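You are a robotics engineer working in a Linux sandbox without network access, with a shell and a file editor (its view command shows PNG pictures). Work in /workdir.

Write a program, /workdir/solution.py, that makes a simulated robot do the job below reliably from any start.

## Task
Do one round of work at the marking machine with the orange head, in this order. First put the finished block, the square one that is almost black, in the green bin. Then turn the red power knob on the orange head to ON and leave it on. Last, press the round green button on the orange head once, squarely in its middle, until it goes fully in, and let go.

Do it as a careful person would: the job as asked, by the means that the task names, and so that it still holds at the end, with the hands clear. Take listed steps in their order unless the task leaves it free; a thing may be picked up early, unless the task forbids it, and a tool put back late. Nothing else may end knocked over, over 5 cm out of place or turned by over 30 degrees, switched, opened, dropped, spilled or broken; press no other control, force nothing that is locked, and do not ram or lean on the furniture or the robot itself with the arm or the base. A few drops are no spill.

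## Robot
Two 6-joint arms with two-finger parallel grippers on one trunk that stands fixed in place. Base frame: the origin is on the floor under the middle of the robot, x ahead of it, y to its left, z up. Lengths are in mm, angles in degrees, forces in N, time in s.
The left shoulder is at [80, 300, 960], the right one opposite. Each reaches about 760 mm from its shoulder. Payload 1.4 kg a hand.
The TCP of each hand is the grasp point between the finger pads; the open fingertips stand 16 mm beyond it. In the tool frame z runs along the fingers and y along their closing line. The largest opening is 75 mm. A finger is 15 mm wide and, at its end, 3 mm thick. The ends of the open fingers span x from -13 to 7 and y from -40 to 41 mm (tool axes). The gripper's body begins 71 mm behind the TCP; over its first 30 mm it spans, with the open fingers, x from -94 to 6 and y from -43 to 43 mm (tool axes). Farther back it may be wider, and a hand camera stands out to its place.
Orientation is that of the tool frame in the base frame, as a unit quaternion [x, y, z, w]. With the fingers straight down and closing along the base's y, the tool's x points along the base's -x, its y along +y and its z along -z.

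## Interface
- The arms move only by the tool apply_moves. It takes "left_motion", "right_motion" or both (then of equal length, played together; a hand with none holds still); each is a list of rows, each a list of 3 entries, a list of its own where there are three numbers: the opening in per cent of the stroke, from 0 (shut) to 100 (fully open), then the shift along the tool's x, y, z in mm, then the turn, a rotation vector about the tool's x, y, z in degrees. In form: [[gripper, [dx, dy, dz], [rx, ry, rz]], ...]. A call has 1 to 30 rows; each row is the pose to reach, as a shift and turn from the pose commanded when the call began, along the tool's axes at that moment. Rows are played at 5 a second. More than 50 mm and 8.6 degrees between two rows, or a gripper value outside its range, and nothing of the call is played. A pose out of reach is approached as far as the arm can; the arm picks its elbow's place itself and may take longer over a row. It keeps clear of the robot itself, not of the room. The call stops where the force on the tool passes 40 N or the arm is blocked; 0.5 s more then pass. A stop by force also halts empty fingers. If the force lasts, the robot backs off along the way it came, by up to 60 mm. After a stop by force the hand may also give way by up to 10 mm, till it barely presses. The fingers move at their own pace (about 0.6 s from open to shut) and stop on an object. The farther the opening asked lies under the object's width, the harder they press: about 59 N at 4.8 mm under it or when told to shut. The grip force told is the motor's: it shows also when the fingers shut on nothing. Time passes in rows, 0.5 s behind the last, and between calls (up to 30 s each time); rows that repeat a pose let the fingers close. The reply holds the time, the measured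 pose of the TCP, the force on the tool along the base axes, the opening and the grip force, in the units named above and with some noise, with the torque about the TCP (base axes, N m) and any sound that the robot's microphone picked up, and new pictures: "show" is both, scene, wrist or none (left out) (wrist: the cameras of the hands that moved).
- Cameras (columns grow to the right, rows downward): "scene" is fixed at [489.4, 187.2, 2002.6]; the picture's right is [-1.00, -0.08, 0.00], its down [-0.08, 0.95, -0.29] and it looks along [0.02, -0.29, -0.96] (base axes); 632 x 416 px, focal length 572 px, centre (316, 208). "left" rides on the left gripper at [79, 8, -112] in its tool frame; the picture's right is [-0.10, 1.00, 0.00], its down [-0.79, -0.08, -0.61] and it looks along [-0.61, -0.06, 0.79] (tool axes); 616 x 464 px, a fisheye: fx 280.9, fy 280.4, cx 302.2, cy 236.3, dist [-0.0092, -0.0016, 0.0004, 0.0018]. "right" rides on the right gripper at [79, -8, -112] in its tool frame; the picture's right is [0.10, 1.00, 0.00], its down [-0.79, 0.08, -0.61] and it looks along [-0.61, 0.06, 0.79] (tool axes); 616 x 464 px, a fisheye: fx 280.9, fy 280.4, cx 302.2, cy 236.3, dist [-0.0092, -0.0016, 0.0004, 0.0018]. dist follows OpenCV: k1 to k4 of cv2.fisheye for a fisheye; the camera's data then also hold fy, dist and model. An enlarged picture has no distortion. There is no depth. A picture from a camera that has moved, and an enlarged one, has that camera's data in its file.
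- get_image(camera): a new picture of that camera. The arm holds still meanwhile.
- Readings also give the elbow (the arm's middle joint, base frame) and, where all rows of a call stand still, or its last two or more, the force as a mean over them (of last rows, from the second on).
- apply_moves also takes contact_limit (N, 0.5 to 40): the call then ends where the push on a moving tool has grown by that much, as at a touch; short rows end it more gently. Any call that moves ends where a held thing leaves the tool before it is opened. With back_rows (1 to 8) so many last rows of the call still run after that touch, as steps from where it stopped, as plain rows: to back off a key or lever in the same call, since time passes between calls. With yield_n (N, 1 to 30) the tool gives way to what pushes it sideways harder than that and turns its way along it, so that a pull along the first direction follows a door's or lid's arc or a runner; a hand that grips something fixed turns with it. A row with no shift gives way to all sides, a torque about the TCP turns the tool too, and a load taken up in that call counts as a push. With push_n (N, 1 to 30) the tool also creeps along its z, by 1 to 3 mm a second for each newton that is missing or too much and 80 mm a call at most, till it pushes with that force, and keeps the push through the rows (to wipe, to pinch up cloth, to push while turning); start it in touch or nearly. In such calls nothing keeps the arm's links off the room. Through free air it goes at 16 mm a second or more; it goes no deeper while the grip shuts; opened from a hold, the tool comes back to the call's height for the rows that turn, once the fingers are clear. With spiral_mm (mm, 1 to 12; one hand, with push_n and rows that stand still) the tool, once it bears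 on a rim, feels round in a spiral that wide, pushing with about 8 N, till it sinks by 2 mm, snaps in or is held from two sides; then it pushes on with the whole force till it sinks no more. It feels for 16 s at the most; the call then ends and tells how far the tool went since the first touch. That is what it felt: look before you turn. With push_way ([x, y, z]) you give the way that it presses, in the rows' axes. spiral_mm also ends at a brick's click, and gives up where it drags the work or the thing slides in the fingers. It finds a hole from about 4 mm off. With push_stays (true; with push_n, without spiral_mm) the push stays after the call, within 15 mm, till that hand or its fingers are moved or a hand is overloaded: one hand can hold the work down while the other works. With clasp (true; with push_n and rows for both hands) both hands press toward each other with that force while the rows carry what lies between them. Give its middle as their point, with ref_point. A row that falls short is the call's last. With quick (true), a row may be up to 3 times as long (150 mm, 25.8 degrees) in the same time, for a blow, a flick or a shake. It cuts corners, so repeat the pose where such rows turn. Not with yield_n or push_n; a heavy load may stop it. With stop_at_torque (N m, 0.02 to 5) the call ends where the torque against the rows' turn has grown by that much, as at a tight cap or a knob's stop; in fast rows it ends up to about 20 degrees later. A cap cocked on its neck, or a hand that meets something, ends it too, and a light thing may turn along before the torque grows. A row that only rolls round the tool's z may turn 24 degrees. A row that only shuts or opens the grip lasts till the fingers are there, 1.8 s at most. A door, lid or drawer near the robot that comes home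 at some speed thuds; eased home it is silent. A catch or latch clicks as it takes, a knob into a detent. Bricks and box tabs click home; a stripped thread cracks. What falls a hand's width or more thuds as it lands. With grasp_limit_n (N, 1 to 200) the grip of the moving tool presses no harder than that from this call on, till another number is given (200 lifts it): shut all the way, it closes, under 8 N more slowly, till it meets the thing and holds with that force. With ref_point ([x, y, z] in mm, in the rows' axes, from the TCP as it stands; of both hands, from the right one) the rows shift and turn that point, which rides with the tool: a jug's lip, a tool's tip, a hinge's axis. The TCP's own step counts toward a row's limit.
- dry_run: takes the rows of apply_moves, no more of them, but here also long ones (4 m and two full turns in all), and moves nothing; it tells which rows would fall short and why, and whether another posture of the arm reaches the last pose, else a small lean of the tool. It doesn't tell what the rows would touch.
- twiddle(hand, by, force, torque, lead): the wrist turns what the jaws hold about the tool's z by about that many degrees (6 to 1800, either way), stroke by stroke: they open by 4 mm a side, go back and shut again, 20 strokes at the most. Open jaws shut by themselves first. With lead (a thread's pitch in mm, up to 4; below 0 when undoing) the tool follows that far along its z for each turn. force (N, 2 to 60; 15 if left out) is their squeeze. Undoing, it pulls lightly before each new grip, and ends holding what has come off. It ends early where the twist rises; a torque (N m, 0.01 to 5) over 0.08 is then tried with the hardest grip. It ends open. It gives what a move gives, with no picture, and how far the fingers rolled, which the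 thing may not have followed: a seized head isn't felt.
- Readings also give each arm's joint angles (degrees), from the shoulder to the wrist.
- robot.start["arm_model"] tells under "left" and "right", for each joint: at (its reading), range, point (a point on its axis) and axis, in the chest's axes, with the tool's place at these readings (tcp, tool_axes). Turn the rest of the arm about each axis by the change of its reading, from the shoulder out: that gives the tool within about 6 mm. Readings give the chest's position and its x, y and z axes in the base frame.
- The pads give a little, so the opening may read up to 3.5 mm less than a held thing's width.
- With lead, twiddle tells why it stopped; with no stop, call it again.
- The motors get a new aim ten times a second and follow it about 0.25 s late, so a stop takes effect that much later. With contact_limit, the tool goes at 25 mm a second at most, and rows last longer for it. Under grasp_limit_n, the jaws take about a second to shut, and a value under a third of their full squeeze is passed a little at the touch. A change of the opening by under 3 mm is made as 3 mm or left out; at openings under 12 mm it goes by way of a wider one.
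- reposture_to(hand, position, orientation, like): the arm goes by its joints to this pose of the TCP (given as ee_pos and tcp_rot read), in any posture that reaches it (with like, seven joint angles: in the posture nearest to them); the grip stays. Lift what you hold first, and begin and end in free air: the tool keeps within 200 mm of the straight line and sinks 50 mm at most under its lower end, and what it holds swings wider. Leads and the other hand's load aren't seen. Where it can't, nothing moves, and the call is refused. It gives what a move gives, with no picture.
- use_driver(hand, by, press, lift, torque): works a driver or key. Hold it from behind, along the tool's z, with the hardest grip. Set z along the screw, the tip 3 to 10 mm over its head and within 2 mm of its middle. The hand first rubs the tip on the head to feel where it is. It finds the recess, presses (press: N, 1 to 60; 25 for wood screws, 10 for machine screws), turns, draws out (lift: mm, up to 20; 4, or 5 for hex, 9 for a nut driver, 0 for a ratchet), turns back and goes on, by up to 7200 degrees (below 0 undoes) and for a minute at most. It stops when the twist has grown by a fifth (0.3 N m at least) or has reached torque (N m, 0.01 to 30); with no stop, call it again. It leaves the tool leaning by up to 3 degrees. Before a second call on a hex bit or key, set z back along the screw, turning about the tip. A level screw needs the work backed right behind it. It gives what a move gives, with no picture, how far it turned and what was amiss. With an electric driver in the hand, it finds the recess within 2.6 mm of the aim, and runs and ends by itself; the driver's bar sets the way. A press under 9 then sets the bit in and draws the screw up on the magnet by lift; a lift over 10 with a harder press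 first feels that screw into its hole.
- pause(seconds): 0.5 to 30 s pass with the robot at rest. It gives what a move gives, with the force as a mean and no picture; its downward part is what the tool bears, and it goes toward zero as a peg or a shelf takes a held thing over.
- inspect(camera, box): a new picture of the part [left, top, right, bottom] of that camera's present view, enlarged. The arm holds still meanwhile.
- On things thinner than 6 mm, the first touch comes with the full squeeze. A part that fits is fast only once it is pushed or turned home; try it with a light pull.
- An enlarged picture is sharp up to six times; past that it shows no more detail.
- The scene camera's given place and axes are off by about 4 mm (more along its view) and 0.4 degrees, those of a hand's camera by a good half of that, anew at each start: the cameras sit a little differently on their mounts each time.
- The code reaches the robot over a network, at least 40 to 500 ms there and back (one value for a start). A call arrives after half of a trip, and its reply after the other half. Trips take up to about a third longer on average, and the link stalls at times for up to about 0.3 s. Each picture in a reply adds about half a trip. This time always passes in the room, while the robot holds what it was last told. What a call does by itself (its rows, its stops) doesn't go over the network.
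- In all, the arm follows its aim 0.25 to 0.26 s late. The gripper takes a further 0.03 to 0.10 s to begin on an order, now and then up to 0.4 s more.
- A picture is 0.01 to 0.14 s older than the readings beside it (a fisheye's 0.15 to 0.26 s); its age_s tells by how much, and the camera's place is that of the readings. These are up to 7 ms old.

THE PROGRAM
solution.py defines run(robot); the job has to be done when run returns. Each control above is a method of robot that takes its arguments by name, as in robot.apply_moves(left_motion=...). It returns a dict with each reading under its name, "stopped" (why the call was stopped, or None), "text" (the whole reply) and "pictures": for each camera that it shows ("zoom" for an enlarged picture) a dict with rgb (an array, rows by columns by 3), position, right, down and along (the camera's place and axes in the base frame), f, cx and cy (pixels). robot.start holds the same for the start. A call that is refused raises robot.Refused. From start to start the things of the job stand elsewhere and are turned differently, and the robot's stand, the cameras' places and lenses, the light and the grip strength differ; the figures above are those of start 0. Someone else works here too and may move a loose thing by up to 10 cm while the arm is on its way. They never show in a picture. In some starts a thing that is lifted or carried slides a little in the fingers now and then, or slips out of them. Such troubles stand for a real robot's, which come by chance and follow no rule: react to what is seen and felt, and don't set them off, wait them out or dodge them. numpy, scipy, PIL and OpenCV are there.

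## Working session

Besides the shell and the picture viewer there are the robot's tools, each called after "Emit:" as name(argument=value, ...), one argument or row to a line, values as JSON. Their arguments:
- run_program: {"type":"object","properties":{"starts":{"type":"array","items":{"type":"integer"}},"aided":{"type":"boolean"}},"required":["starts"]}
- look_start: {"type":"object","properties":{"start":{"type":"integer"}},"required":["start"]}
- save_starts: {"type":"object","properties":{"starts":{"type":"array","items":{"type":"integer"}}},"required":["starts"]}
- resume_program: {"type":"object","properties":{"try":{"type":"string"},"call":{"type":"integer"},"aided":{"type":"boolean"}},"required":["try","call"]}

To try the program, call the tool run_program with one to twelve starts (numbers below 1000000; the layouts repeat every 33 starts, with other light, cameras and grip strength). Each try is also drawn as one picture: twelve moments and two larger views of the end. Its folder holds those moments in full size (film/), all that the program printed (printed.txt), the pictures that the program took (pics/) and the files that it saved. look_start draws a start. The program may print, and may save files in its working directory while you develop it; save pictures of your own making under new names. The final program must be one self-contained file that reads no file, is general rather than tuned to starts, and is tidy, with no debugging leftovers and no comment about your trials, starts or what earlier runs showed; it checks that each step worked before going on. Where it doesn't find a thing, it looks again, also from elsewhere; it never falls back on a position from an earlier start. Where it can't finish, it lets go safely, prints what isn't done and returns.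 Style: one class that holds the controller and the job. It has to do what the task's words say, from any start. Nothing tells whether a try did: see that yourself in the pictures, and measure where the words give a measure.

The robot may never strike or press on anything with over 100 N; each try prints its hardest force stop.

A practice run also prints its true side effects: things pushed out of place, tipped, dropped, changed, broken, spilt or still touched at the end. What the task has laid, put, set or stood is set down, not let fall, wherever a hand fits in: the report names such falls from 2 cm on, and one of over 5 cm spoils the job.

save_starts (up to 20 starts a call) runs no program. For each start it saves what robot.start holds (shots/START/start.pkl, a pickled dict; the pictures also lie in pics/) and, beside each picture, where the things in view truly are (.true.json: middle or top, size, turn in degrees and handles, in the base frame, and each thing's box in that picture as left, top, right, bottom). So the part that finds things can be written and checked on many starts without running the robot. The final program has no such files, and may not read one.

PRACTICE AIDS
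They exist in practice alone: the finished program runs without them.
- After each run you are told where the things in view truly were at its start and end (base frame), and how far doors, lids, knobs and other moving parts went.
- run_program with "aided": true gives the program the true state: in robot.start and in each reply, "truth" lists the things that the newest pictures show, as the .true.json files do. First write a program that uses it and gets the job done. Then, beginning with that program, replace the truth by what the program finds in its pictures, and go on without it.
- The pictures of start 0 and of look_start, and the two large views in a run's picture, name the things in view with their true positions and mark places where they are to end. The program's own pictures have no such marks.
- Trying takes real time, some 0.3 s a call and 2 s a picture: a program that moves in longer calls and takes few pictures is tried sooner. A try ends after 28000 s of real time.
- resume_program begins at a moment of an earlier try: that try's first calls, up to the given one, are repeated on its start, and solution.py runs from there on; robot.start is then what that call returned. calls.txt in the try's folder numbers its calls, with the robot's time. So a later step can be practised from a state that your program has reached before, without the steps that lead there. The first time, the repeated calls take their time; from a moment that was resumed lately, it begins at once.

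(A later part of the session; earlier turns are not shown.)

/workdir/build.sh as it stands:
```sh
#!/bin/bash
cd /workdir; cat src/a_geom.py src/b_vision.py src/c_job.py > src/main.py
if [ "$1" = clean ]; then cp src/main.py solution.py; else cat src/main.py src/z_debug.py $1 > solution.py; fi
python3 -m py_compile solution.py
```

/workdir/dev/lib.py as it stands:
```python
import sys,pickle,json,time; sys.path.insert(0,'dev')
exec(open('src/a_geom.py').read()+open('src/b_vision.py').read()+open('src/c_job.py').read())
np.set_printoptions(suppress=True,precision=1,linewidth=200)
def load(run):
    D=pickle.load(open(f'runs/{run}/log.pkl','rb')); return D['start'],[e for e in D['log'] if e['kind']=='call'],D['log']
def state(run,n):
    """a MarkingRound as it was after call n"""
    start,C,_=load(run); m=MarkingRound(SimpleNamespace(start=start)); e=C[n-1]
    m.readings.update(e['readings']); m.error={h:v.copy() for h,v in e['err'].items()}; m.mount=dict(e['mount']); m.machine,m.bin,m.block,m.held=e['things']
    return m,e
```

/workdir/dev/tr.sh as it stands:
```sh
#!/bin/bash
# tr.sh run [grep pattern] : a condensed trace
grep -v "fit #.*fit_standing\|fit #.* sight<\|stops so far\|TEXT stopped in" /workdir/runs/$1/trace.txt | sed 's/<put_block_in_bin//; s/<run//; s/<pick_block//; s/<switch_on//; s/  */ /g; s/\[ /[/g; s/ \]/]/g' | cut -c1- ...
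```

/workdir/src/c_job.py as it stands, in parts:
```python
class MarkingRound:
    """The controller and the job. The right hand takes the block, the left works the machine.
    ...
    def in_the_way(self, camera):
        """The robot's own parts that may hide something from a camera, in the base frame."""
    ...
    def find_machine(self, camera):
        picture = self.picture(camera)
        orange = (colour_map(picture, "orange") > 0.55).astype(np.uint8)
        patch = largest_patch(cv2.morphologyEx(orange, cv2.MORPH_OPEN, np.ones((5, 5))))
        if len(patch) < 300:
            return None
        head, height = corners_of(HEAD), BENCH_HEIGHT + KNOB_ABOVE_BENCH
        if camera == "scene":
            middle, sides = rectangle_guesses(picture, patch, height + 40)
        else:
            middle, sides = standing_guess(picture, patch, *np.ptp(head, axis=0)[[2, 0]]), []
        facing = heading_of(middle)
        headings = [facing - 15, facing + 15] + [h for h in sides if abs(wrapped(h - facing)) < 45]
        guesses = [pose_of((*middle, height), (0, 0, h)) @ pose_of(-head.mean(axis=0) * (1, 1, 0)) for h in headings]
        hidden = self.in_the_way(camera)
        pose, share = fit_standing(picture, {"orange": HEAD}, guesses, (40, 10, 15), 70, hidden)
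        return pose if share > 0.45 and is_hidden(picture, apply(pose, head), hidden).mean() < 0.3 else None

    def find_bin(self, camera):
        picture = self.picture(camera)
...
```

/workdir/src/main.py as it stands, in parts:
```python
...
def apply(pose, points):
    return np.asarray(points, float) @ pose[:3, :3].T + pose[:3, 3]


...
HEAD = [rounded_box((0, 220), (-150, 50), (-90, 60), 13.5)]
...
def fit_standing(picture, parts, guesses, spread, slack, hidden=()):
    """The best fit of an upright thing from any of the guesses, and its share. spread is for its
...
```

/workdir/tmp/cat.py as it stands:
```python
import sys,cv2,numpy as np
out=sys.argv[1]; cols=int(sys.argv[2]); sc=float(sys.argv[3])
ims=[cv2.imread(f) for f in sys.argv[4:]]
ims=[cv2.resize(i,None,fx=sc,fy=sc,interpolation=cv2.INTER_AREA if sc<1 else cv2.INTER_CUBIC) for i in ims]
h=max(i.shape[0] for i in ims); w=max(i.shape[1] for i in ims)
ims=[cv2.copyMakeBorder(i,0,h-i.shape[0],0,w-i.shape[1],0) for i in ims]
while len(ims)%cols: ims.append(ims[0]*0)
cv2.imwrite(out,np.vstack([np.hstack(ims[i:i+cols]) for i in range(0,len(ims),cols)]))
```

Emit:
run_program(
  starts=[66,100,101,103,104,105,107,108,109,110],
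  aided=true,
)

```text
start 66: the program ran to its end; ended at 176 s after 106 calls; force stops 0; side effects: none; picture: runs/018_start66/film.png
truly, at the start (base frame, mm): hardened sample middle [573.0, -299.0, 862.0], turned -173.0 degrees; pass bin top [780.0, -220.0, 852.0], turned 90.0 degrees; dot-peen marker power switch middle [656.0, 100.0, 1090.0], turned to 0.0 degrees (shut 0.0, open 90.0); dot-peen marker mark button middle [662.0, 0.0, 1080.0], slid to -0.0 (shut 0.0, open 5.0); annealed sample middle [740.0, -360.0, 862.0], turned 90.0 degrees; pass bin middle [780.0, -220.0, 895.0], turned 90.0 degrees; anvil wipe middle [780.0, 350.0, 853.0], its own corners [[839.0, 268.0, 851.0], [841.0, 274.0, 853.0], [838.0, 275.0, 854.0], [833.0, 272.0, 856.0]], 27% lying open; dot-peen marker stylus carriage middle [710.0, 50.0, 969.0], slid to 0.0 (shut -16.0, open 16.0); aluminium block middle [730.0, 50.0, 892.0], turned 90.0 degrees; demagnetiser power switch middle [616.0, 690.0, 898.0], turned to 0.0 degrees (shut 0.0, open 90.0)
truly, at the end (base frame, mm): hardened sample middle [730.0, -230.0, 865.0], turned -179.0 degrees; pass bin top [780.0, -220.0, 852.0], turned 90.0 degrees; dot-peen marker power switch middle [656.0, 100.0, 1090.0], turned to 90.0 degrees (shut 0.0, open 90.0); dot-peen marker mark button middle [662.0, 0.0, 1080.0], slid to -0.0 (shut 0.0, open 5.0); annealed sample middle [740.0, -360.0, 862.0], turned 90.0 degrees; pass bin middle [780.0, -220.0, 895.0], turned 90.0 degrees; anvil wipe middle [780.0, 350.0, 853.0], its own corners [[839.0, 268.0, 851.0], [841.0, 274.0, 853.0], [838.0, 275.0, 854.0], [833.0, 272.0, 856.0]], 27% lying open; dot-peen marker stylus carriage middle [710.0, 50.0, 969.0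], slid to 0.4 (shut -16.0, open 16.0); dot-peen marker pin middle [710.0, 50.0, 921.0], slid to 0.5 (shut 0.0, open 7.0); demagnetiser power switch middle [616.0, 690.0, 898.0], turned to 0.0 degrees (shut 0.0, open 90.0)
truly, parts that move: dot-peen marker power switch turns from 0 (shut) to 90 (open) degrees: 0 at the start, 0 to 90 on the way, 90 at the end; dot-peen marker mark button slides from 0 (shut) to 5 (open) mm: -0 at the start, -0 to 5 on the way, -0 at the end; dot-peen marker stylus carriage slides from -16 (shut) to 16 (open) mm: 0 at the start, -6.2 to 9.5 on the way, 0.4 at the end; demagnetiser power switch turns from 0 (shut) to 90 (open) degrees: 0 at the start, 0 to 0 on the way, 0 at the end; hardness tester anvil slides from 0 (shut) to 28 (open) mm: 0 at the start, 0 to 0 on the way, 0 at the end; hardness tester load lever turns from 0 (shut) to 70 (open) degrees: 0 at the start, 0 to 0 on the way, 0 at the end; dot-peen marker pin slides from 0 (shut) to 7 (open) mm: 0 at the start, 0 to 4.1 on the way, 0.5 at the end
Done: put the block in the bin.
Done: turn the power knob to ON.
Done: press the button.

start 100: the program ran to its end; ended at 177 s after 106 calls; force stops 0; side effects: none; picture: runs/018_start100/film.png
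truly, at the start (base frame, mm): hardened sample middle [586.0, -192.0, 862.0], turned -1.0 degrees; pass bin top [780.0, -170.0, 852.0], turned 90.0 degrees; dot-peen marker power switch middle [656.0, 150.0, 1090.0], turned to 0.0 degrees (shut 0.0, open 90.0); dot-peen marker mark button middle [662.0, 50.0, 1080.0], slid to -0.0 (shut 0.0, open 5.0); annealed sample middle [740.0, -310.0, 862.0], turned 90.0 degrees; dot-peen marker stylus carriage middle [710.0, 100.0, 969.0], slid to 0.0 (shut -16.0, open 16.0); aluminium block middle [730.0, 100.0, 892.0], turned 90.0 degrees; pass bin middle [780.0, -170.0, 895.0], turned 90.0 degrees; anvil wipe middle [780.0, 400.0, 853.0], its own corners [[839.0, 318.0, 851.0], [841.0, 324.0, 853.0], [838.0, 325.0, 854.0], [833.0, 322.0, 856.0]], 27% lying open
truly, at the end (base frame, mm): hardened sample middle [725.0, -181.0, 865.0], turned 1.0 degrees; pass bin top [780.0, -170.0, 852.0], turned 90.0 degrees; dot-peen marker power switch middle [656.0, 150.0, 1090.0], turned to 90.0 degrees (shut 0.0, open 90.0); dot-peen marker mark button middle [662.0, 50.0, 1080.0], slid to -0.0 (shut 0.0, open 5.0); dot-peen marker stylus carriage middle [710.0, 100.0, 969.0], slid to 0.4 (shut -16.0, open 16.0); annealed sample middle [740.0, -310.0, 862.0], turned 90.0 degrees; dot-peen marker pin middle [710.0, 100.0, 921.0], slid to 0.5 (shut 0.0, open 7.0); anvil wipe middle [780.0, 400.0, 853.0], its own corners [[839.0, 318.0, 851.0], [841.0, 324.0, 853.0], [838.0, 325.0, 854.0], [833.0, 322.0, 856.0]], 27% lying open; aluminium block middle [730.0, 100.0, 892.0], turned 90.0 degrees
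truly, parts that move: dot-peen marker power switch turns from 0 (shut) to 90 (open) degrees: 0 at the start, 0 to 90 on the way, 90 at the end; dot-peen marker mark button slides from 0 (shut) to 5 (open) mm: -0 at the start, -0 to 5 on the way, -0 at the end; dot-peen marker stylus carriage slides from -16 (shut) to 16 (open) mm: 0 at the start, -5.9 to 9.5 on the way, 0.4 at the end; hardness tester anvil slides from 0 (shut) to 28 (open) mm: 0 at the start, 0 to 0 on the way, 0 at the end; dot-peen marker pin slides from 0 (shut) to 7 (open) mm: 0 at the start, 0 to 5.2 on the way, 0.5 at the end; hardness tester load lever turns from 0 (shut) to 70 (open) degrees: 0 at the start, 0 to 0 on the way, 0 at the end
Done: put the block in the bin.
Done: turn the power knob to ON.
Done: press the button.

start 101: the program ran to its end; ended at 241 s after 141 calls; force stops 0; side effects: none; picture: runs/018_start101/film.png
truly, at the start (base frame, mm): hardened sample middle [581.0, -113.0, 862.0], turned 57.0 degrees; pass bin top [780.0, -170.0, 852.0], turned 90.0 degrees; dot-peen marker power switch middle [656.0, 150.0, 1090.0], turned to 0.0 degrees (shut 0.0, open 90.0); dot-peen marker mark button middle [662.0, 50.0, 1080.0], slid to -0.0 (shut 0.0, open 5.0); annealed sample middle [740.0, -310.0, 862.0], turned 90.0 degrees; dot-peen marker stylus carriage middle [710.0, 100.0, 969.0], slid to 0.0 (shut -16.0, open 16.0); aluminium block middle [730.0, 100.0, 892.0], turned 90.0 degrees; pass bin middle [780.0, -170.0, 895.0], turned 90.0 degrees; anvil wipe middle [780.0, 400.0, 853.0], its own corners [[839.0, 318.0, 851.0], [841.0, 324.0, 853.0], [838.0, 325.0, 854.0], [833.0, 322.0, 856.0]], 27% lying open
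truly, at the end (base frame, mm): hardened sample middle [744.0, -180.0, 865.0], turned 90.0 degrees; pass bin top [780.0, -170.0, 852.0], turned 90.0 degrees; dot-peen marker power switch middle [656.0, 150.0, 1090.0], turned to 90.0 degrees (shut 0.0, open 90.0); dot-peen marker mark button middle [662.0, 50.0, 1080.0], slid to -0.0 (shut 0.0, open 5.0); annealed sample middle [740.0, -310.0, 862.0], turned 90.0 degrees; dot-peen marker stylus carriage middle [710.0, 100.0, 969.0], slid to 0.4 (shut -16.0, open 16.0); dot-peen marker pin middle [710.0, 100.0, 921.0], slid to 0.5 (shut 0.0, open 7.0); hardness tester anvil middle [730.0, -600.0, 987.0], slid to 0.0 (shut 0.0, open 28.0); aluminium block middle [730.0, 100.0, 892.0], turned 90.0 degrees; pass bin middle [780.0, -170.0, 895.0], turned 90.0 degrees
truly, parts that move: dot-peen marker power switch turns from 0 (shut) to 90 (open) degrees: 0 at the start, 0 to 90 on the way, 90 at the end; dot-peen marker mark button slides from 0 (shut) to 5 (open) mm: -0 at the start, -0 to 5 on the way, -0 at the end; dot-peen marker stylus carriage slides from -16 (shut) to 16 (open) mm: 0 at the start, -6.1 to 9.5 on the way, 0.4 at the end; hardness tester anvil slides from 0 (shut) to 28 (open) mm: 0 at the start, 0 to 0 on the way, 0 at the end; dot-peen marker pin slides from 0 (shut) to 7 (open) mm: 0 at the start, 0 to 5.7 on the way, 0.5 at the end; hardness tester load lever turns from 0 (shut) to 70 (open) degrees: 0 at the start, 0 to 0 on the way, 0 at the end
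Done: put the block in the bin.
Done: turn the power knob to ON.
Done: press the button.

start 103: the program ran to its end; ended at 173 s after 115 calls; force stops 0; side effects: none; picture: runs/018_start103/film.png
truly, at the start (base frame, mm): hardened sample middle [527.0, -54.0, 862.0], turned 11.0 degrees; pass bin top [780.0, -170.0, 852.0], turned 90.0 degrees; dot-peen marker power switch middle [656.0, 150.0, 1090.0], turned to 0.0 degrees (shut 0.0, open 90.0); dot-peen marker mark button middle [662.0, 50.0, 1080.0], slid to -0.0 (shut 0.0, open 5.0); annealed sample middle [740.0, -310.0, 862.0], turned 90.0 degrees; dot-peen marker stylus carriage middle [710.0, 100.0, 969.0], slid to 0.0 (shut -16.0, open 16.0); aluminium block middle [730.0, 100.0, 892.0], turned 90.0 degrees; pass bin middle [780.0, -170.0, 895.0], turned 90.0 degrees; anvil wipe middle [780.0, 400.0, 853.0], its own corners [[839.0, 318.0, 851.0], [841.0, 324.0, 853.0], [838.0, 325.0, 854.0], [833.0, 322.0, 856.0]], 27% lying open
truly, at the end (base frame, mm): hardened sample middle [740.0, -179.0, 865.0], turned 1.0 degrees; pass bin top [780.0, -170.0, 852.0], turned 90.0 degrees; dot-peen marker power switch middle [656.0, 150.0, 1090.0], turned to 90.0 degrees (shut 0.0, open 90.0); dot-peen marker mark button middle [662.0, 50.0, 1080.0], slid to -0.0 (shut 0.0, open 5.0); annealed sample middle [740.0, -310.0, 862.0], turned 90.0 degrees; dot-peen marker stylus carriage middle [710.0, 100.0, 969.0], slid to 0.4 (shut -16.0, open 16.0); dot-peen marker pin middle [710.0, 100.0, 921.0], slid to 0.5 (shut 0.0, open 7.0); aluminium block middle [730.0, 100.0, 892.0], turned 90.0 degrees; anvil wipe middle [780.0, 400.0, 853.0], its own corners [[839.0, 318.0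, 851.0], [841.0, 324.0, 853.0], [838.0, 325.0, 854.0], [833.0, 322.0, 856.0]], 27% lying open; hardness tester anvil middle [730.0, -600.0, 987.0], slid to 0.0 (shut 0.0, open 28.0); pass bin middle [780.0, -170.0, 895.0], turned 90.0 degrees
truly, parts that move: dot-peen marker power switch turns from 0 (shut) to 90 (open) degrees: 0 at the start, 0 to 90 on the way, 90 at the end; dot-peen marker mark button slides from 0 (shut) to 5 (open) mm: -0 at the start, -0 to 5 on the way, -0 at the end; dot-peen marker stylus carriage slides from -16 (shut) to 16 (open) mm: 0 at the start, -6.2 to 9.3 on the way, 0.4 at the end; demagnetiser power switch turns from 0 (shut) to 90 (open) degrees: 0 at the start, 0 to 0 on the way, 0 at the end; hardness tester anvil slides from 0 (shut) to 28 (open) mm: 0 at the start, 0 to 0 on the way, 0 at the end; hardness tester load lever turns from 0 (shut) to 70 (open) degrees: 0 at the start, 0 to 0 on the way, 0 at the end; dot-peen marker pin slides from 0 (shut) to 7 (open) mm: 0 at the start, 0 to 0.5 on the way, 0.5 at the end
Done: put the block in the bin.
Done: turn the power knob to ON.
Done: press the button.

start 104: the program ran to its end; ended at 196 s after 122 calls; force stops 0; side effects: none; picture: runs/018_start104/film.png
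truly, at the start (base frame, mm): hardened sample middle [588.0, -226.0, 862.0], turned 177.0 degrees; pass bin top [780.0, -170.0, 852.0], turned 90.0 degrees; dot-peen marker power switch middle [656.0, 150.0, 1090.0], turned to 0.0 degrees (shut 0.0, open 90.0); dot-peen marker mark button middle [662.0, 50.0, 1080.0], slid to -0.0 (shut 0.0, open 5.0); annealed sample middle [740.0, -310.0, 862.0], turned 90.0 degrees; dot-peen marker stylus carriage middle [710.0, 100.0, 969.0], slid to 0.0 (shut -16.0, open 16.0); pass bin middle [780.0, -170.0, 895.0], turned 90.0 degrees; aluminium block middle [730.0, 100.0, 892.0], turned 90.0 degrees; anvil wipe middle [780.0, 400.0, 853.0], its own corners [[839.0, 318.0, 851.0], [841.0, 324.0, 853.0], [838.0, 325.0, 854.0], [833.0, 322.0, 856.0]], 27% lying open
truly, at the end (base frame, mm): hardened sample middle [734.0, -183.0, 865.0], turned -179.0 degrees; pass bin top [780.0, -170.0, 852.0], turned 90.0 degrees; dot-peen marker power switch middle [656.0, 150.0, 1090.0], turned to 90.0 degrees (shut 0.0, open 90.0); dot-peen marker mark button middle [662.0, 50.0, 1080.0], slid to -0.0 (shut 0.0, open 5.0); dot-peen marker stylus carriage middle [710.0, 100.0, 969.0], slid to 0.4 (shut -16.0, open 16.0); annealed sample middle [740.0, -310.0, 862.0], turned 90.0 degrees; dot-peen marker pin middle [710.0, 100.0, 921.0], slid to 0.5 (shut 0.0, open 7.0); aluminium block middle [730.0, 100.0, 892.0], turned 90.0 degrees; anvil wipe middle [780.0, 400.0, 853.0], its own corners [[839.0, 318.0, 851.0], [841.0, 324.0, 853.0], [838.0, 325.0, 854.0], [833.0, 322.0, 856.0]], 27% lying open; hardness tester anvil middle [730.0, -600.0, 987.0], slid to 0.0 (shut 0.0, open 28.0); pass bin middle [780.0, -170.0, 895.0], turned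 90.0 degrees
truly, parts that move: dot-peen marker power switch turns from 0 (shut) to 90 (open) degrees: 0 at the start, 0 to 90 on the way, 90 at the end; dot-peen marker mark button slides from 0 (shut) to 5 (open) mm: -0 at the start, -0 to 5 on the way, -0 at the end; dot-peen marker stylus carriage slides from -16 (shut) to 16 (open) mm: 0 at the start, -5.9 to 9.5 on the way, 0.4 at the end; hardness tester anvil slides from 0 (shut) to 28 (open) mm: 0 at the start, 0 to 0 on the way, 0 at the end; dot-peen marker pin slides from 0 (shut) to 7 (open) mm: 0 at the start, 0 to 4.1 on the way, 0.5 at the end; hardness tester load lever turns from 0 (shut) to 70 (open) degrees: 0 at the start, 0 to 0 on the way, 0 at the end
Done: put the block in the bin.
Done: turn the power knob to ON.
Done: press the button.

start 105: the program ran to its end; ended at 168 s after 116 calls; force stops 0; side effects: none; picture: runs/018_start105/film.png
truly, at the start (base frame, mm): hardened sample middle [571.0, -255.0, 862.0], turned -178.0 degrees; pass bin top [819.0, -152.0, 852.0], turned -89.0 degrees; dot-peen marker power switch middle [656.0, 150.0, 1090.0], turned to 0.0 degrees (shut 0.0, open 90.0); dot-peen marker mark button middle [662.0, 50.0, 1080.0], slid to -0.0 (shut 0.0, open 5.0); annealed sample middle [740.0, -310.0, 862.0], turned 90.0 degrees; dot-peen marker stylus carriage middle [710.0, 100.0, 969.0], slid to 0.0 (shut -16.0, open 16.0); aluminium block middle [730.0, 100.0, 892.0], turned 90.0 degrees; anvil wipe middle [780.0, 400.0, 853.0], its own corners [[839.0, 318.0, 851.0], [841.0, 324.0, 853.0], [838.0, 325.0, 854.0], [833.0, 322.0, 856.0]], 27% lying open
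truly, at the end (base frame, mm): hardened sample middle [758.0, -160.0, 865.0], turned -179.0 degrees; pass bin top [819.0, -152.0, 852.0], turned -89.0 degrees; dot-peen marker power switch middle [656.0, 150.0, 1090.0], turned to 90.0 degrees (shut 0.0, open 90.0); dot-peen marker mark button middle [662.0, 50.0, 1080.0], slid to -0.0 (shut 0.0, open 5.0); dot-peen marker stylus carriage middle [710.0, 100.0, 969.0], slid to 0.4 (shut -16.0, open 16.0); annealed sample middle [740.0, -310.0, 862.0], turned 90.0 degrees; dot-peen marker pin middle [710.0, 100.0, 921.0], slid to 0.5 (shut 0.0, open 7.0); aluminium block middle [730.0, 100.0, 892.0], turned 90.0 degrees; anvil wipe middle [780.0, 400.0, 853.0], its own corners [[839.0, 318.0, 851.0], [841.0, 324.0, 853.0], [838.0, 325.0, 854.0], [833.0, 322.0, 856.0]], 27% lying open; hardness tester anvil middle [730.0, -600.0, 987.0], slid to 0.0 (shut 0.0, open 28.0)
truly, parts that move: dot-peen marker power switch turns from 0 (shut) to 90 (open) degrees: 0 at the start, 0 to 90 on the way, 90 at the end; dot-peen marker mark button slides from 0 (shut) to 5 (open) mm: -0 at the start, -0 to 5 on the way, -0 at the end; dot-peen marker stylus carriage slides from -16 (shut) to 16 (open) mm: 0 at the start, -5.6 to 9.5 on the way, 0.4 at the end; hardness tester anvil slides from 0 (shut) to 28 (open) mm: 0 at the start, 0 to 0 on the way, 0 at the end; hardness tester load lever turns from 0 (shut) to 70 (open) degrees: 0 at the start, 0 to 0 on the way, 0 at the end; dot-peen marker pin slides from 0 (shut) to 7 (open) mm: 0 at the start, 0 to 0.5 on the way, 0.5 at the end
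Done: put the block in the bin.
Done: turn the power knob to ON.
Done: press the button.

start 107: the program ran to its end; ended at 160 s after 112 calls; force stops 0; side effects: none; picture: runs/018_start107/film.png
truly, at the start (base frame, mm): hardened sample middle [526.0, -67.0, 862.0], turned -35.0 degrees; pass bin top [780.0, -170.0, 852.0], turned 90.0 degrees; dot-peen marker power switch middle [656.0, 150.0, 1090.0], turned to 0.0 degrees (shut 0.0, open 90.0); dot-peen marker mark button middle [662.0, 50.0, 1080.0], slid to -0.0 (shut 0.0, open 5.0); annealed sample middle [740.0, -310.0, 862.0], turned 90.0 degrees; dot-peen marker stylus carriage middle [710.0, 100.0, 969.0], slid to 0.0 (shut -16.0, open 16.0); aluminium block middle [730.0, 100.0, 892.0], turned 90.0 degrees; pass bin middle [780.0, -170.0, 895.0], turned 90.0 degrees; anvil wipe middle [780.0, 400.0, 853.0], its own corners [[839.0, 318.0, 851.0], [841.0, 324.0, 853.0], [838.0, 325.0, 854.0], [833.0, 322.0, 856.0]], 27% lying open
truly, at the end (base frame, mm): hardened sample middle [730.0, -179.0, 865.0], turned -92.0 degrees; pass bin top [780.0, -170.0, 852.0], turned 90.0 degrees; dot-peen marker power switch middle [656.0, 150.0, 1090.0], turned to 90.0 degrees (shut 0.0, open 90.0); dot-peen marker mark button middle [662.0, 50.0, 1080.0], slid to -0.0 (shut 0.0, open 5.0); annealed sample middle [740.0, -310.0, 862.0], turned 90.0 degrees; dot-peen marker stylus carriage middle [710.0, 100.0, 969.0], slid to 0.4 (shut -16.0, open 16.0); dot-peen marker pin middle [710.0, 100.0, 921.0], slid to 0.5 (shut 0.0, open 7.0); anvil wipe middle [780.0, 400.0, 853.0], its own corners [[839.0, 318.0, 851.0], [841.0, 324.0, 853.0], [838.0, 325.0, 854.0], [833.0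, 322.0, 856.0]], 27% lying open; pass bin middle [780.0, -170.0, 895.0], turned 90.0 degrees; aluminium block middle [730.0, 100.0, 892.0], turned 90.0 degrees; hardness tester anvil middle [730.0, -600.0, 987.0], slid to 0.0 (shut 0.0, open 28.0)
truly, parts that move: dot-peen marker power switch turns from 0 (shut) to 90 (open) degrees: 0 at the start, 0 to 90 on the way, 90 at the end; dot-peen marker mark button slides from 0 (shut) to 5 (open) mm: -0 at the start, -0 to 5 on the way, -0 at the end; dot-peen marker stylus carriage slides from -16 (shut) to 16 (open) mm: 0 at the start, -5.9 to 9.4 on the way, 0.4 at the end; hardness tester anvil slides from 0 (shut) to 28 (open) mm: 0 at the start, 0 to 0 on the way, 0 at the end; dot-peen marker pin slides from 0 (shut) to 7 (open) mm: 0 at the start, 0 to 0.5 on the way, 0.5 at the end; hardness tester load lever turns from 0 (shut) to 70 (open) degrees: 0 at the start, 0 to 0 on the way, 0 at the end
Done: put the block in the bin.
Done: turn the power knob to ON.
Done: press the button.

start 108: the program ran to its end; ended at 184 s after 108 calls; force stops 0; side effects: none; picture: runs/018_start108/film.png
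truly, at the start (base frame, mm): hardened sample middle [577.0, -173.0, 862.0], turned -28.0 degrees; pass bin top [763.0, -158.0, 852.0], turned 93.0 degrees; dot-peen marker power switch middle [656.0, 150.0, 1090.0], turned to 0.0 degrees (shut 0.0, open 90.0); dot-peen marker mark button middle [662.0, 50.0, 1080.0], slid to -0.0 (shut 0.0, open 5.0); annealed sample middle [740.0, -310.0, 862.0], turned 90.0 degrees; pass bin middle [763.0, -158.0, 895.0], turned 93.0 degrees; dot-peen marker stylus carriage middle [710.0, 100.0, 969.0], slid to 0.0 (shut -16.0, open 16.0); aluminium block middle [730.0, 100.0, 892.0], turned 90.0 degrees; anvil wipe middle [780.0, 400.0, 853.0], its own corners [[839.0, 318.0, 851.0], [841.0, 324.0, 853.0], [838.0, 325.0, 854.0], [833.0, 322.0, 856.0]], 27% lying open
truly, at the end (base frame, mm): hardened sample middle [724.0, -169.0, 865.0], turned 2.0 degrees; pass bin top [763.0, -158.0, 852.0], turned 92.0 degrees; dot-peen marker power switch middle [656.0, 150.0, 1090.0], turned to 90.0 degrees (shut 0.0, open 90.0); dot-peen marker mark button middle [662.0, 50.0, 1080.0], slid to -0.0 (shut 0.0, open 5.0); dot-peen marker stylus carriage middle [710.0, 100.0, 969.0], slid to 0.4 (shut -16.0, open 16.0); annealed sample middle [740.0, -310.0, 862.0], turned 90.0 degrees; dot-peen marker pin middle [710.0, 100.0, 921.0], slid to 0.5 (shut 0.0, open 7.0); aluminium block middle [730.0, 100.0, 892.0], turned 90.0 degrees; hardness tester anvil middle [730.0, -600.0, 987.0], slid to 0.0 (shut 0.0, open 28.0); pass bin middle [763.0, -158.0, 895.0], turned 92.0 degrees; anvil wipe middle [780.0, 400.0, 853.0], its own corners [[839.0, 318.0, 851.0], [841.0, 324.0, 853.0], [838.0, 325.0, 854.0], [833.0, 322.0, 856.0]],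 27% lying open
truly, parts that move: dot-peen marker power switch turns from 0 (shut) to 90 (open) degrees: 0 at the start, 0 to 90 on the way, 90 at the end; dot-peen marker mark button slides from 0 (shut) to 5 (open) mm: -0 at the start, -0 to 5 on the way, -0 at the end; dot-peen marker stylus carriage slides from -16 (shut) to 16 (open) mm: 0 at the start, -5.7 to 9.5 on the way, 0.4 at the end; hardness tester anvil slides from 0 (shut) to 28 (open) mm: 0 at the start, 0 to 0 on the way, 0 at the end; dot-peen marker pin slides from 0 (shut) to 7 (open) mm: 0 at the start, 0 to 5.7 on the way, 0.5 at the end
Done: put the block in the bin.
Done: turn the power knob to ON.
Done: press the button.

start 109: the program ran to its end; ended at 180 s after 119 calls; force stops 0; side effects: none; picture: runs/018_start109/film.png
truly, at the start (base frame, mm): hardened sample middle [507.0, -228.0, 862.0], turned 32.0 degrees; pass bin top [749.0, -215.0, 852.0], turned -96.0 degrees; dot-peen marker power switch middle [656.0, 100.0, 1090.0], turned to 0.0 degrees (shut 0.0, open 90.0); dot-peen marker mark button middle [662.0, 0.0, 1080.0], slid to -0.0 (shut 0.0, open 5.0); annealed sample middle [740.0, -360.0, 862.0], turned 90.0 degrees; pass bin middle [749.0, -215.0, 895.0], turned -96.0 degrees; anvil wipe middle [780.0, 350.0, 853.0], its own corners [[839.0, 268.0, 851.0], [841.0, 274.0, 853.0], [838.0, 275.0, 854.0], [833.0, 272.0, 856.0]], 27% lying open; dot-peen marker stylus carriage middle [710.0, 50.0, 969.0], slid to 0.0 (shut -16.0, open 16.0); aluminium block middle [730.0, 50.0, 892.0], turned 90.0 degrees; demagnetiser power switch middle [616.0, 690.0, 898.0], turned to 0.0 degrees (shut 0.0, open 90.0)
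truly, at the end (base frame, mm): hardened sample middle [674.0, -215.0, 865.0], turned -6.0 degrees; pass bin top [749.0, -215.0, 852.0], turned -96.0 degrees; dot-peen marker power switch middle [656.0, 100.0, 1090.0], turned to 90.0 degrees (shut 0.0, open 90.0); dot-peen marker mark button middle [662.0, 0.0, 1080.0], slid to -0.0 (shut 0.0, open 5.0); annealed sample middle [740.0, -360.0, 862.0], turned 90.0 degrees; pass bin middle [749.0, -215.0, 895.0], turned -96.0 degrees; dot-peen marker stylus carriage middle [710.0, 50.0, 969.0], slid to 0.4 (shut -16.0, open 16.0)
truly, parts that move: dot-peen marker power switch turns from 0 (shut) to 90 (open) degrees: 0 at the start, 0 to 90 on the way, 90 at the end; dot-peen marker mark button slides from 0 (shut) to 5 (open) mm: -0 at the start, -0 to 5 on the way, -0 at the end; dot-peen marker stylus carriage slides from -16 (shut) to 16 (open) mm: 0 at the start, -6.2 to 9.5 on the way, 0.4 at the end; demagnetiser power switch turns from 0 (shut) to 90 (open) degrees: 0 at the start, 0 to 0 on the way, 0 at the end; hardness tester anvil slides from 0 (shut) to 28 (open) mm: 0 at the start, 0 to 0 on the way, 0 at the end; dot-peen marker pin slides from 0 (shut) to 7 (open) mm: 0 at the start, 0 to 0.5 on the way, 0.5 at the end
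Done: put the block in the bin.
Done: turn the power knob to ON.
Done: press the button.

start 110: the program ran to its end; ended at 179 s after 113 calls; force stops 0; side effects: none; picture: runs/018_start110/film.png
truly, at the start (base frame, mm): hardened sample middle [551.0, -281.0, 862.0], turned 26.0 degrees; pass bin top [780.0, -220.0, 852.0], turned 90.0 degrees; dot-peen marker power switch middle [656.0, 100.0, 1090.0], turned to 0.0 degrees (shut 0.0, open 90.0); dot-peen marker mark button middle [662.0, 0.0, 1080.0], slid to -0.0 (shut 0.0, open 5.0); anvil wipe middle [780.0, 350.0, 853.0], its own corners [[839.0, 268.0, 851.0], [841.0, 274.0, 853.0], [838.0, 275.0, 854.0], [833.0, 272.0, 856.0]], 27% lying open; dot-peen marker stylus carriage middle [710.0, 50.0, 969.0], slid to 0.0 (shut -16.0, open 16.0); aluminium block middle [730.0, 50.0, 892.0], turned 90.0 degrees; hardness tester anvil middle [730.0, -650.0, 987.0], slid to 0.0 (shut 0.0, open 28.0); demagnetiser power switch middle [616.0, 690.0, 898.0], turned to 0.0 degrees (shut 0.0, open 90.0)
truly, at the end (base frame, mm): hardened sample middle [736.0, -232.0, 865.0], turned 1.0 degrees; pass bin top [780.0, -220.0, 852.0], turned 90.0 degrees; dot-peen marker power switch middle [656.0, 100.0, 1090.0], turned to 90.0 degrees (shut 0.0, open 90.0); dot-peen marker mark button middle [662.0, 0.0, 1080.0], slid to -0.0 (shut 0.0, open 5.0); annealed sample middle [740.0, -360.0, 862.0], turned 90.0 degrees; pass bin middle [780.0, -220.0, 895.0], turned 90.0 degrees; dot-peen marker stylus carriage middle [710.0, 50.0, 969.0], slid to 0.4 (shut -16.0, open 16.0)
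truly, parts that move: dot-peen marker power switch turns from 0 (shut) to 90 (open) degrees: 0 at the start, 0 to 90 on the way, 90 at the end; dot-peen marker mark button slides from 0 (shut) to 5 (open) mm: -0 at the start, -0 to 5 on the way, -0 at the end; dot-peen marker stylus carriage slides from -16 (shut) to 16 (open) mm: 0 at the start, -5.9 to 9.5 on the way, 0.4 at the end; hardness tester anvil slides from 0 (shut) to 28 (open) mm: 0 at the start, 0 to 0 on the way, 0 at the end; demagnetiser power switch turns from 0 (shut) to 90 (open) degrees: 0 at the start, 0 to 0 on the way, 0 at the end; hardness tester load lever turns from 0 (shut) to 70 (open) degrees: 0 at the start, 0 to 0 on the way, 0 at the end; dot-peen marker pin slides from 0 (shut) to 7 (open) mm: 0 at the start, 0 to 3.1 on the way, 0.5 at the end
Done: put the block in the bin.
Done: turn the power knob to ON.
Done: press the button.
```

```bash
cd /workdir; python3 dev/rep.py 018 | sed 's/  */ /g' | cut -c1-170; grep -c STOP runs/018*/trace.txt | tr '\n' ' '
```

```text
018_start100 t177 appr 1 low ['0'] knob ['1.30', '86.41', '86.09'] F24 inbin T pre[-3.6 0.4 0.3] in[ 4.3 0.4 -0.9] tilt3.7 stages2 pressmoves13
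 M:82 mnt:70,76 B:92,95 K:83,91 sB:84,89,90 sK:84,90,92 held:90,98 sP:67,71,71
018_start101 t241 appr 2 low ['2'] knob ['1.64', '86.39', '86.47'] F29 inbin FT pre[-3.4 0.3 -1. ] in[ 5.1 1.1 -2.3] tilt3.9 stages2 pressmoves26
 M:76 mnt:82,92 B:63,65,70 K:79,86,84,94 sB:58,79,83 sK:9,67,76 held:88,91 sP:63,65,66
018_start103 t172 appr 1 low ['3'] knob ['1.10', '85.98', '86.17'] F29 inbin T pre[-3.8 0.4 -0.9] in[ 3.8 1.1 -1.6] tilt4.0 stages2 pressmoves14
 M:69,80,81 mnt:81,90 B:90,91 K:75,87 sB:78,90,92 sK:76,82,84 held:98,100 sP:49,60,74
018_start104 t196 appr 2 low ['2'] knob ['1.59', '86.04', '86.50'] F23 inbin FT pre[-3.9 -0.5 -0.5] in[ 4. 0. -0.7] tilt3.6 stages2 pressmoves14
 M:74 mnt:79,89 B:67,71,72 K:69,97,80,93 sB:77,80,88 sK:2,70,83 held:95,98 sP:54,58,65
018_start105 t168 appr 1 low ['9'] knob ['0.51', '85.97', '86.03'] F23 inbin T pre[-3.4 -0.2 0.7] in[ 3.7 0.5 -0.8] tilt3.9 stages2 pressmoves14
 M:77 mnt:61,80,93 B:89,91 K:93,96 sB:74,85,85 sK:94,95,95 held:95,100 sP:61,66,71
018_start107 t160 appr 1 low ['2'] knob ['0.95', '86.02', '86.02'] F21 inbin T pre[-3.6 -0.5 -0.1] in[ 4. -0. -0.8] tilt3.8 stages2 pressmoves13
 M:75 mnt:80,88 B:69,71 K:80,50,52,36 sB:88,90,91 sK:88,88,92 held:89,96 sP:60,60,74
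018_start108 t184 appr 1 low ['1'] knob ['1.11', '87.06', '86.61'] F22 inbin T pre[-2.6 0.4 0.7] in[4.2 0.8 0.4] tilt3.7 stages2 pressmoves13
 M:81 mnt:75,82 B:67,73 K:85,95 sB:78,85,88 sK:78,84,94 held:95,100 sP:68,72,74
018_start109 t180 appr 1 low ['0'] knob ['1.41', '87.53', '88.03'] F28 inbin T pre[-3. 0.5 0.4] in[ 5.5 -0.4 2.1] tilt4.0 stages2 pressmoves13
 M:85,90,91 mnt:83,92 B:83,84,86 K:94,97 sB:49,74,78 sK:94,95,95 held:88,90 sP:60,62,75
018_start110 t179 appr 1 low ['9'] knob ['3.92', '86.00', '85.58'] F25 inbin T pre[-3.4 0.4 -0.2] in[ 5.1 0.8 -1.8] tilt4.2 stages2 pressmoves14
 M:78 mnt:83,90 B:78,82 K:76,99 sB:60,70,83 sK:90,95,95 held:98,100 sP:58,64,72
018_start66 t176 appr 1 low ['0'] knob ['0.88', '86.12', '86.44'] F22 inbin T pre[-4.7 0.2 -0.1] in[4.1 1. 0. ] tilt4.2 stages2 pressmoves13
 M:73 mnt:84,93 B:69,70 K:80,97 sB:62,79,90 sK:90,92,94 held:93,100 sP:52,58,76
runs/018_start100/trace.txt:0 runs/018_start101/trace.txt:0 runs/018_start103/trace.txt:0 runs/018_start104/trace.txt:0 runs/018_start105/trace.txt:0 runs/018_start107/trace.txt:0 runs/018_start108/trace.txt:0 runs/018_start109/trace.txt:0 runs/018_start110/trace.txt:0 runs/018_start66/trace.txt:0 
```

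```bash
cd /workdir && for s in 103 109; do dev/tr.sh 018_start$s | grep -E "find_machine" | cut -c1-150; done; for r in runs/018*; do echo -n "$r: "; grep -E "^   darkness" $r/trace.txt | awk '{printf "%s ", $2}'; echo; done; dev/tr.sh 018_start107 | grep -E "fit_block|darkness|find_block"; python3 dev/show.py 018_start103 tmp/a.png 1 1 1;  python3 dev/show.py 018_start109 tmp/b.png 1 1 1; python3 tmp/cat.py tmp/c.png 2 1 tmp/a.png tmp/b.png
```

```text
 find_machine None
 find_machine None
 find_machine None
 find_machine None
 find_machine None
 find_machine None
 find_machine None
 find_machine None
 find_machine [675.1 146.8 1097.8] h-0.3
 find_machine None
 find_machine None
 find_machine None
 find_machine None
 find_machine None
 find_machine None
 find_machine None
 find_machine None
 find_machine [687.2 110.5 1050.9] h1.7
runs/018_start100: 0.20 
runs/018_start101: 0.31 0.26 
runs/018_start103: 0.32 
runs/018_start104: 0.32 0.33 
runs/018_start105: 0.23 
runs/018_start107: 0.37 0.51 
runs/018_start108: 0.22 
runs/018_start109: 0.26 
runs/018_start110: 0.30 
runs/018_start66: 0.29 
 fit_block [522.7 -73.4 862.4] h55.1 0.81
 darkness 0.37
 fit_block [962. 116.3 862.2] h45.2 0.50
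 fit_block [726.7 -276.6 875.3] h-2.9 0.53
 darkness 0.51
 fit_block [959.4 44.8 862.] h-15.8 0.29
 find_block [522.7 -73.4 862.4] h55.1
 fit_block [519. -77.1 866.2] h55.8 0.88
```

View /workdir/tmp/c.png

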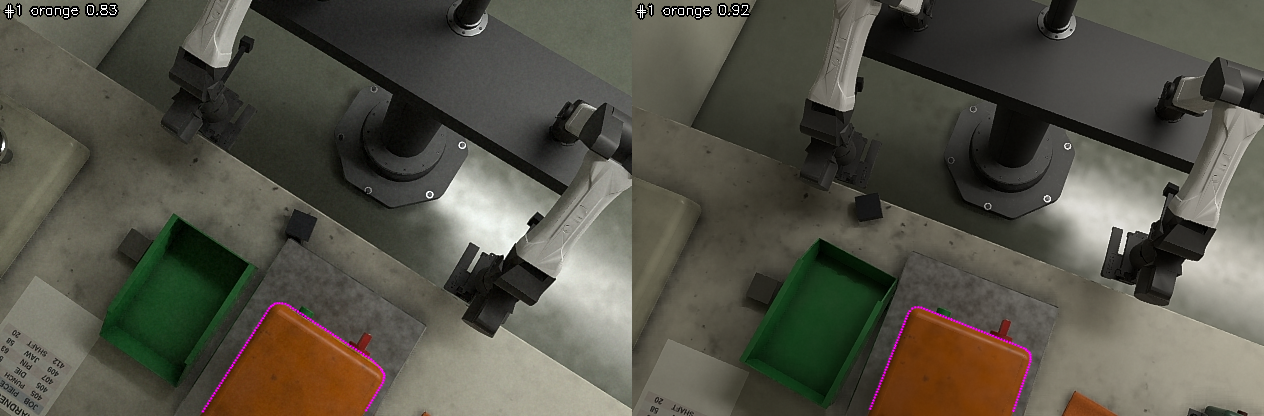

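```bash
cd /workdir && python3 - <<'EOF'
p='src/c_job.py'; s=open(p).read()
old='''        hidden = self.in_the_way(camera)
        pose, share = fit_standing(picture, {"orange": HEAD}, guesses, (40, 10, 15), 70, hidden)
        return pose if share > 0.45 and is_hidden(picture, apply(pose, head), hidden).mean() < 0.3 else None
'''
new='''        hidden = self.in_the_way(camera)
        pose, share = fit_standing(picture, {"orange": HEAD}, guesses, (40, 10, 15), 70, hidden)
        front = apply(pose, head[head[:, 0] < 20])
        return pose if share > 0.45 and is_hidden(picture, front, hidden).mean() < 0.3 else None
'''
assert old in s; s=s.replace(old,new); open(p,'w').write(s)
EOF
cat > dev/t_mach.py <<'EOF'
exec(open('dev/lib.py').read())
import glob,os
_h=is_hidden; last=[None]
def is_hidden(*a):
    r=_h(*a); last[0]=r.mean(); return r
for r in sorted(r for a in sys.argv[1:] for r in glob.glob('runs/'+a+'*') if os.path.exists(r+'/log.pkl')):
    start,C,L=load(r[5:]); out=[]
    for n,e in enumerate(C,1):
        if e['control']=='get_image' and 'find_machine' in e['who']:
            m,_=state(r[5:],n); cam=e['args']['camera']
            if cam=='scene' and n>1: continue
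            m.call=lambda c,**a: e['reply']; last[0]=None
            p=m.find_machine(cam)
            out.append('%s h%s %s'%(cam[0],None if last[0] is None else round(last[0],2), None if p is None else p[:3,3].round()))
    print(r[5:],' | '.join(out))
EOF
python3 dev/t_mach.py 017 018_start103 018_start109; cat > dev/t_mach2.py <<'EOF'
exec(open('dev/lib.py').read())
_h=is_hidden; last=[None]
def is_hidden(*a):
    r=_h(*a); last[0]=r.mean(); return r
for s in range(20):
    st=pickle.load(open(f'shots/{s}/start.pkl','rb')); m=MarkingRound(SimpleNamespace(start=st)); m.call=lambda c,**a: st
    p=m.find_machine('scene'); print(s,round(last[0],2),None if p is None else p[:3,3].round(),end='; ')
EOF
python3 dev/t_mach2.py
```

```text
017_start66 l h0.5 None | l h0.75 None | l h0.25 [ 679.  107. 1082.] | l h0.0 [ 680.   98. 1082.]
017_start69 l h0.75 None | l h0.75 None | l h0.64 None | l h0.32 None
018_start103 s h0.0 [ 671.  151. 1085.] | l h0.5 None | l h0.75 None | l h0.39 None | l h0.0 [ 675.  147. 1098.]
018_start109 s h0.0 [ 668.   90. 1083.] | l h0.5 None | l h1.0 None | l h0.25 [ 675.  103. 1054.] | l h0.0 [ 687.  111. 1051.]
0 0.0 [ 663.   98. 1086.]; 1 0.0 [ 669.  142. 1094.]; 2 0.0 [ 671.  151. 1094.]; 3 0.0 [ 666.  207. 1091.]; 4 0.0 [ 666.  150. 1083.]; 5 0.0 [ 664.  154. 1091.]; 6 0.0 [ 662.  153. 1094.]; 7 0.0 [ 672.  197. 1084.]; 8 0.0 [ 657.  158. 1089.]; 9 0.0 [ 659.  155. 1085.]; 10 0.0 [ 669.   92. 1092.]; 11 0.0 [ 674.   96. 1090.]; 12 0.0 [ 663.  193. 1093.]; 13 0.0 [ 675.  152. 1082.]; 14 0.0 [ 680.  145. 1086.]; 15 0.0 [ 665.  149. 1084.]; 16 0.0 [ 683.  104. 1081.]; 17 0.0 [ 675.  153. 1084.]; 18 0.0 [ 671.  152. 1091.]; 19 0.0 [ 677.   97. 1101.]; 
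```

```bash
cd /workdir && sed -i 's/is_hidden(picture, front, hidden).mean() < 0.3/is_hidden(picture, front, hidden).mean() < 0.45/' src/c_job.py && python3 dev/t_mach.py 017 018_start103 018_start109; python3 - <<'EOF'
exec(open('/workdir/dev/lib.py').read())
for r in ('017_start66','017_start69','018_start103','018_start109'):
    start,C,L=load(r); print(r,[e['err']['left'] for e in C][-1])
EOF
```

```text
017_start66 l h0.5 None | l h0.75 None | l h0.25 [ 679.  107. 1082.] | l h0.0 [ 680.   98. 1082.]
017_start69 l h0.75 None | l h0.75 None | l h0.64 None | l h0.32 [ 665.  191. 1116.]
018_start103 s h0.0 [ 671.  151. 1085.] | l h0.5 None | l h0.75 None | l h0.39 [ 680.  144. 1092.] | l h0.0 [ 675.  147. 1098.]
018_start109 s h0.0 [ 668.   90. 1083.] | l h0.5 None | l h1.0 None | l h0.25 [ 675.  103. 1054.] | l h0.0 [ 687.  111. 1051.]
017_start66 [ 0.1 -4.9 -1.5  2.4 -0.6  0.9]
017_start69 [ 3.8 -6.5  7.2 -1.3  4.1 -0.7]
018_start103 [ 0.7 -4.1  5.5 -0.3  1.  -0.4]
018_start109 [  0.    3.5 -19.5  -4.2  -3.9  -0.4]
```

```bash
cd /workdir && sed -i 's/hidden).mean() < 0.45/hidden).mean() < 0.4/' src/c_job.py && ./build.sh clean && wc solution.py && awk 'length>120{print FILENAME": "FNR": "length}' solution.py; python3 -m pyflakes solution.py 2>&1 | head -3; python3 - <<'EOF'
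import ast,re
s=open('/workdir/solution.py').read(); t=ast.parse(s)
names=[n.name for n in ast.walk(t) if isinstance(n,(ast.FunctionDef,ast.ClassDef))]
for n in t.body:
    if isinstance(n,ast.Assign):
        names+= [x.id for tg in n.targets for x in ast.walk(tg) if isinstance(x,ast.Name)]
    if isinstance(n,(ast.Import,ast.ImportFrom)): names+=[a.asname or a.name for a in n.names]
print([n for n in names if len(re.findall(r'\b'+n+r'\b',s))<2])
print(set(a for a in re.findall(r'self\.(\w+)',s) if len(re.findall(r'\b'+a+r'\b',s))<2))
EOF
grep -nE "open\(|pickle|truth|print\(" solution.py; grep -n "#" solution.py | cut -c1-150
```

```text
 1018  5769 49541 solution.py
python3.13: No module named pyflakes
['__init__']
set()
1010:                print(f"Not done: {'; '.join(name for name, _ in steps[done:])} ({reason}).")
1014:            print(f"Done: {name}.")
21:# Poses
71:# Shapes: each is a list of convex solids
122:BENCH_HEIGHT = 850.0  # nominal: the fits start from it
124:# The block, about its middle.
128:# The bin, about the middle of its foot; x points to its low front.
137:# The machine, about the foot of the knob; x points into the head.
147:# The hand, about the TCP, and the arm.
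154:# Places for the left hand, as x, y, z, tilt and heading; those of the right one are their mirror.
166:# Pictures
229:    # Dark: shadows on the bench are dark too, but yellower than steel.
433:        self.aim = {hand: self.read_pose(hand) for hand in hands}  # the pose last commanded
434:        self.error = {hand: np.zeros(6) for hand in hands}  # from the read pose to the true one
442:        self.held = None  # the block's pose in the right tool's frame while it is held
443:        self.left_over_bin = False  # whether the block was over the bin when it last left the hand
446:    # The arms
551:    # Looking
559:            self.call("pause", seconds=2)  # The soft arm goes on sinking after its motors have stopped.
727:    # The block
889:                return  # It went into the bin, isn't on the bench, and is hidden by a wall.
903:    # The machine
988:    # The round
```

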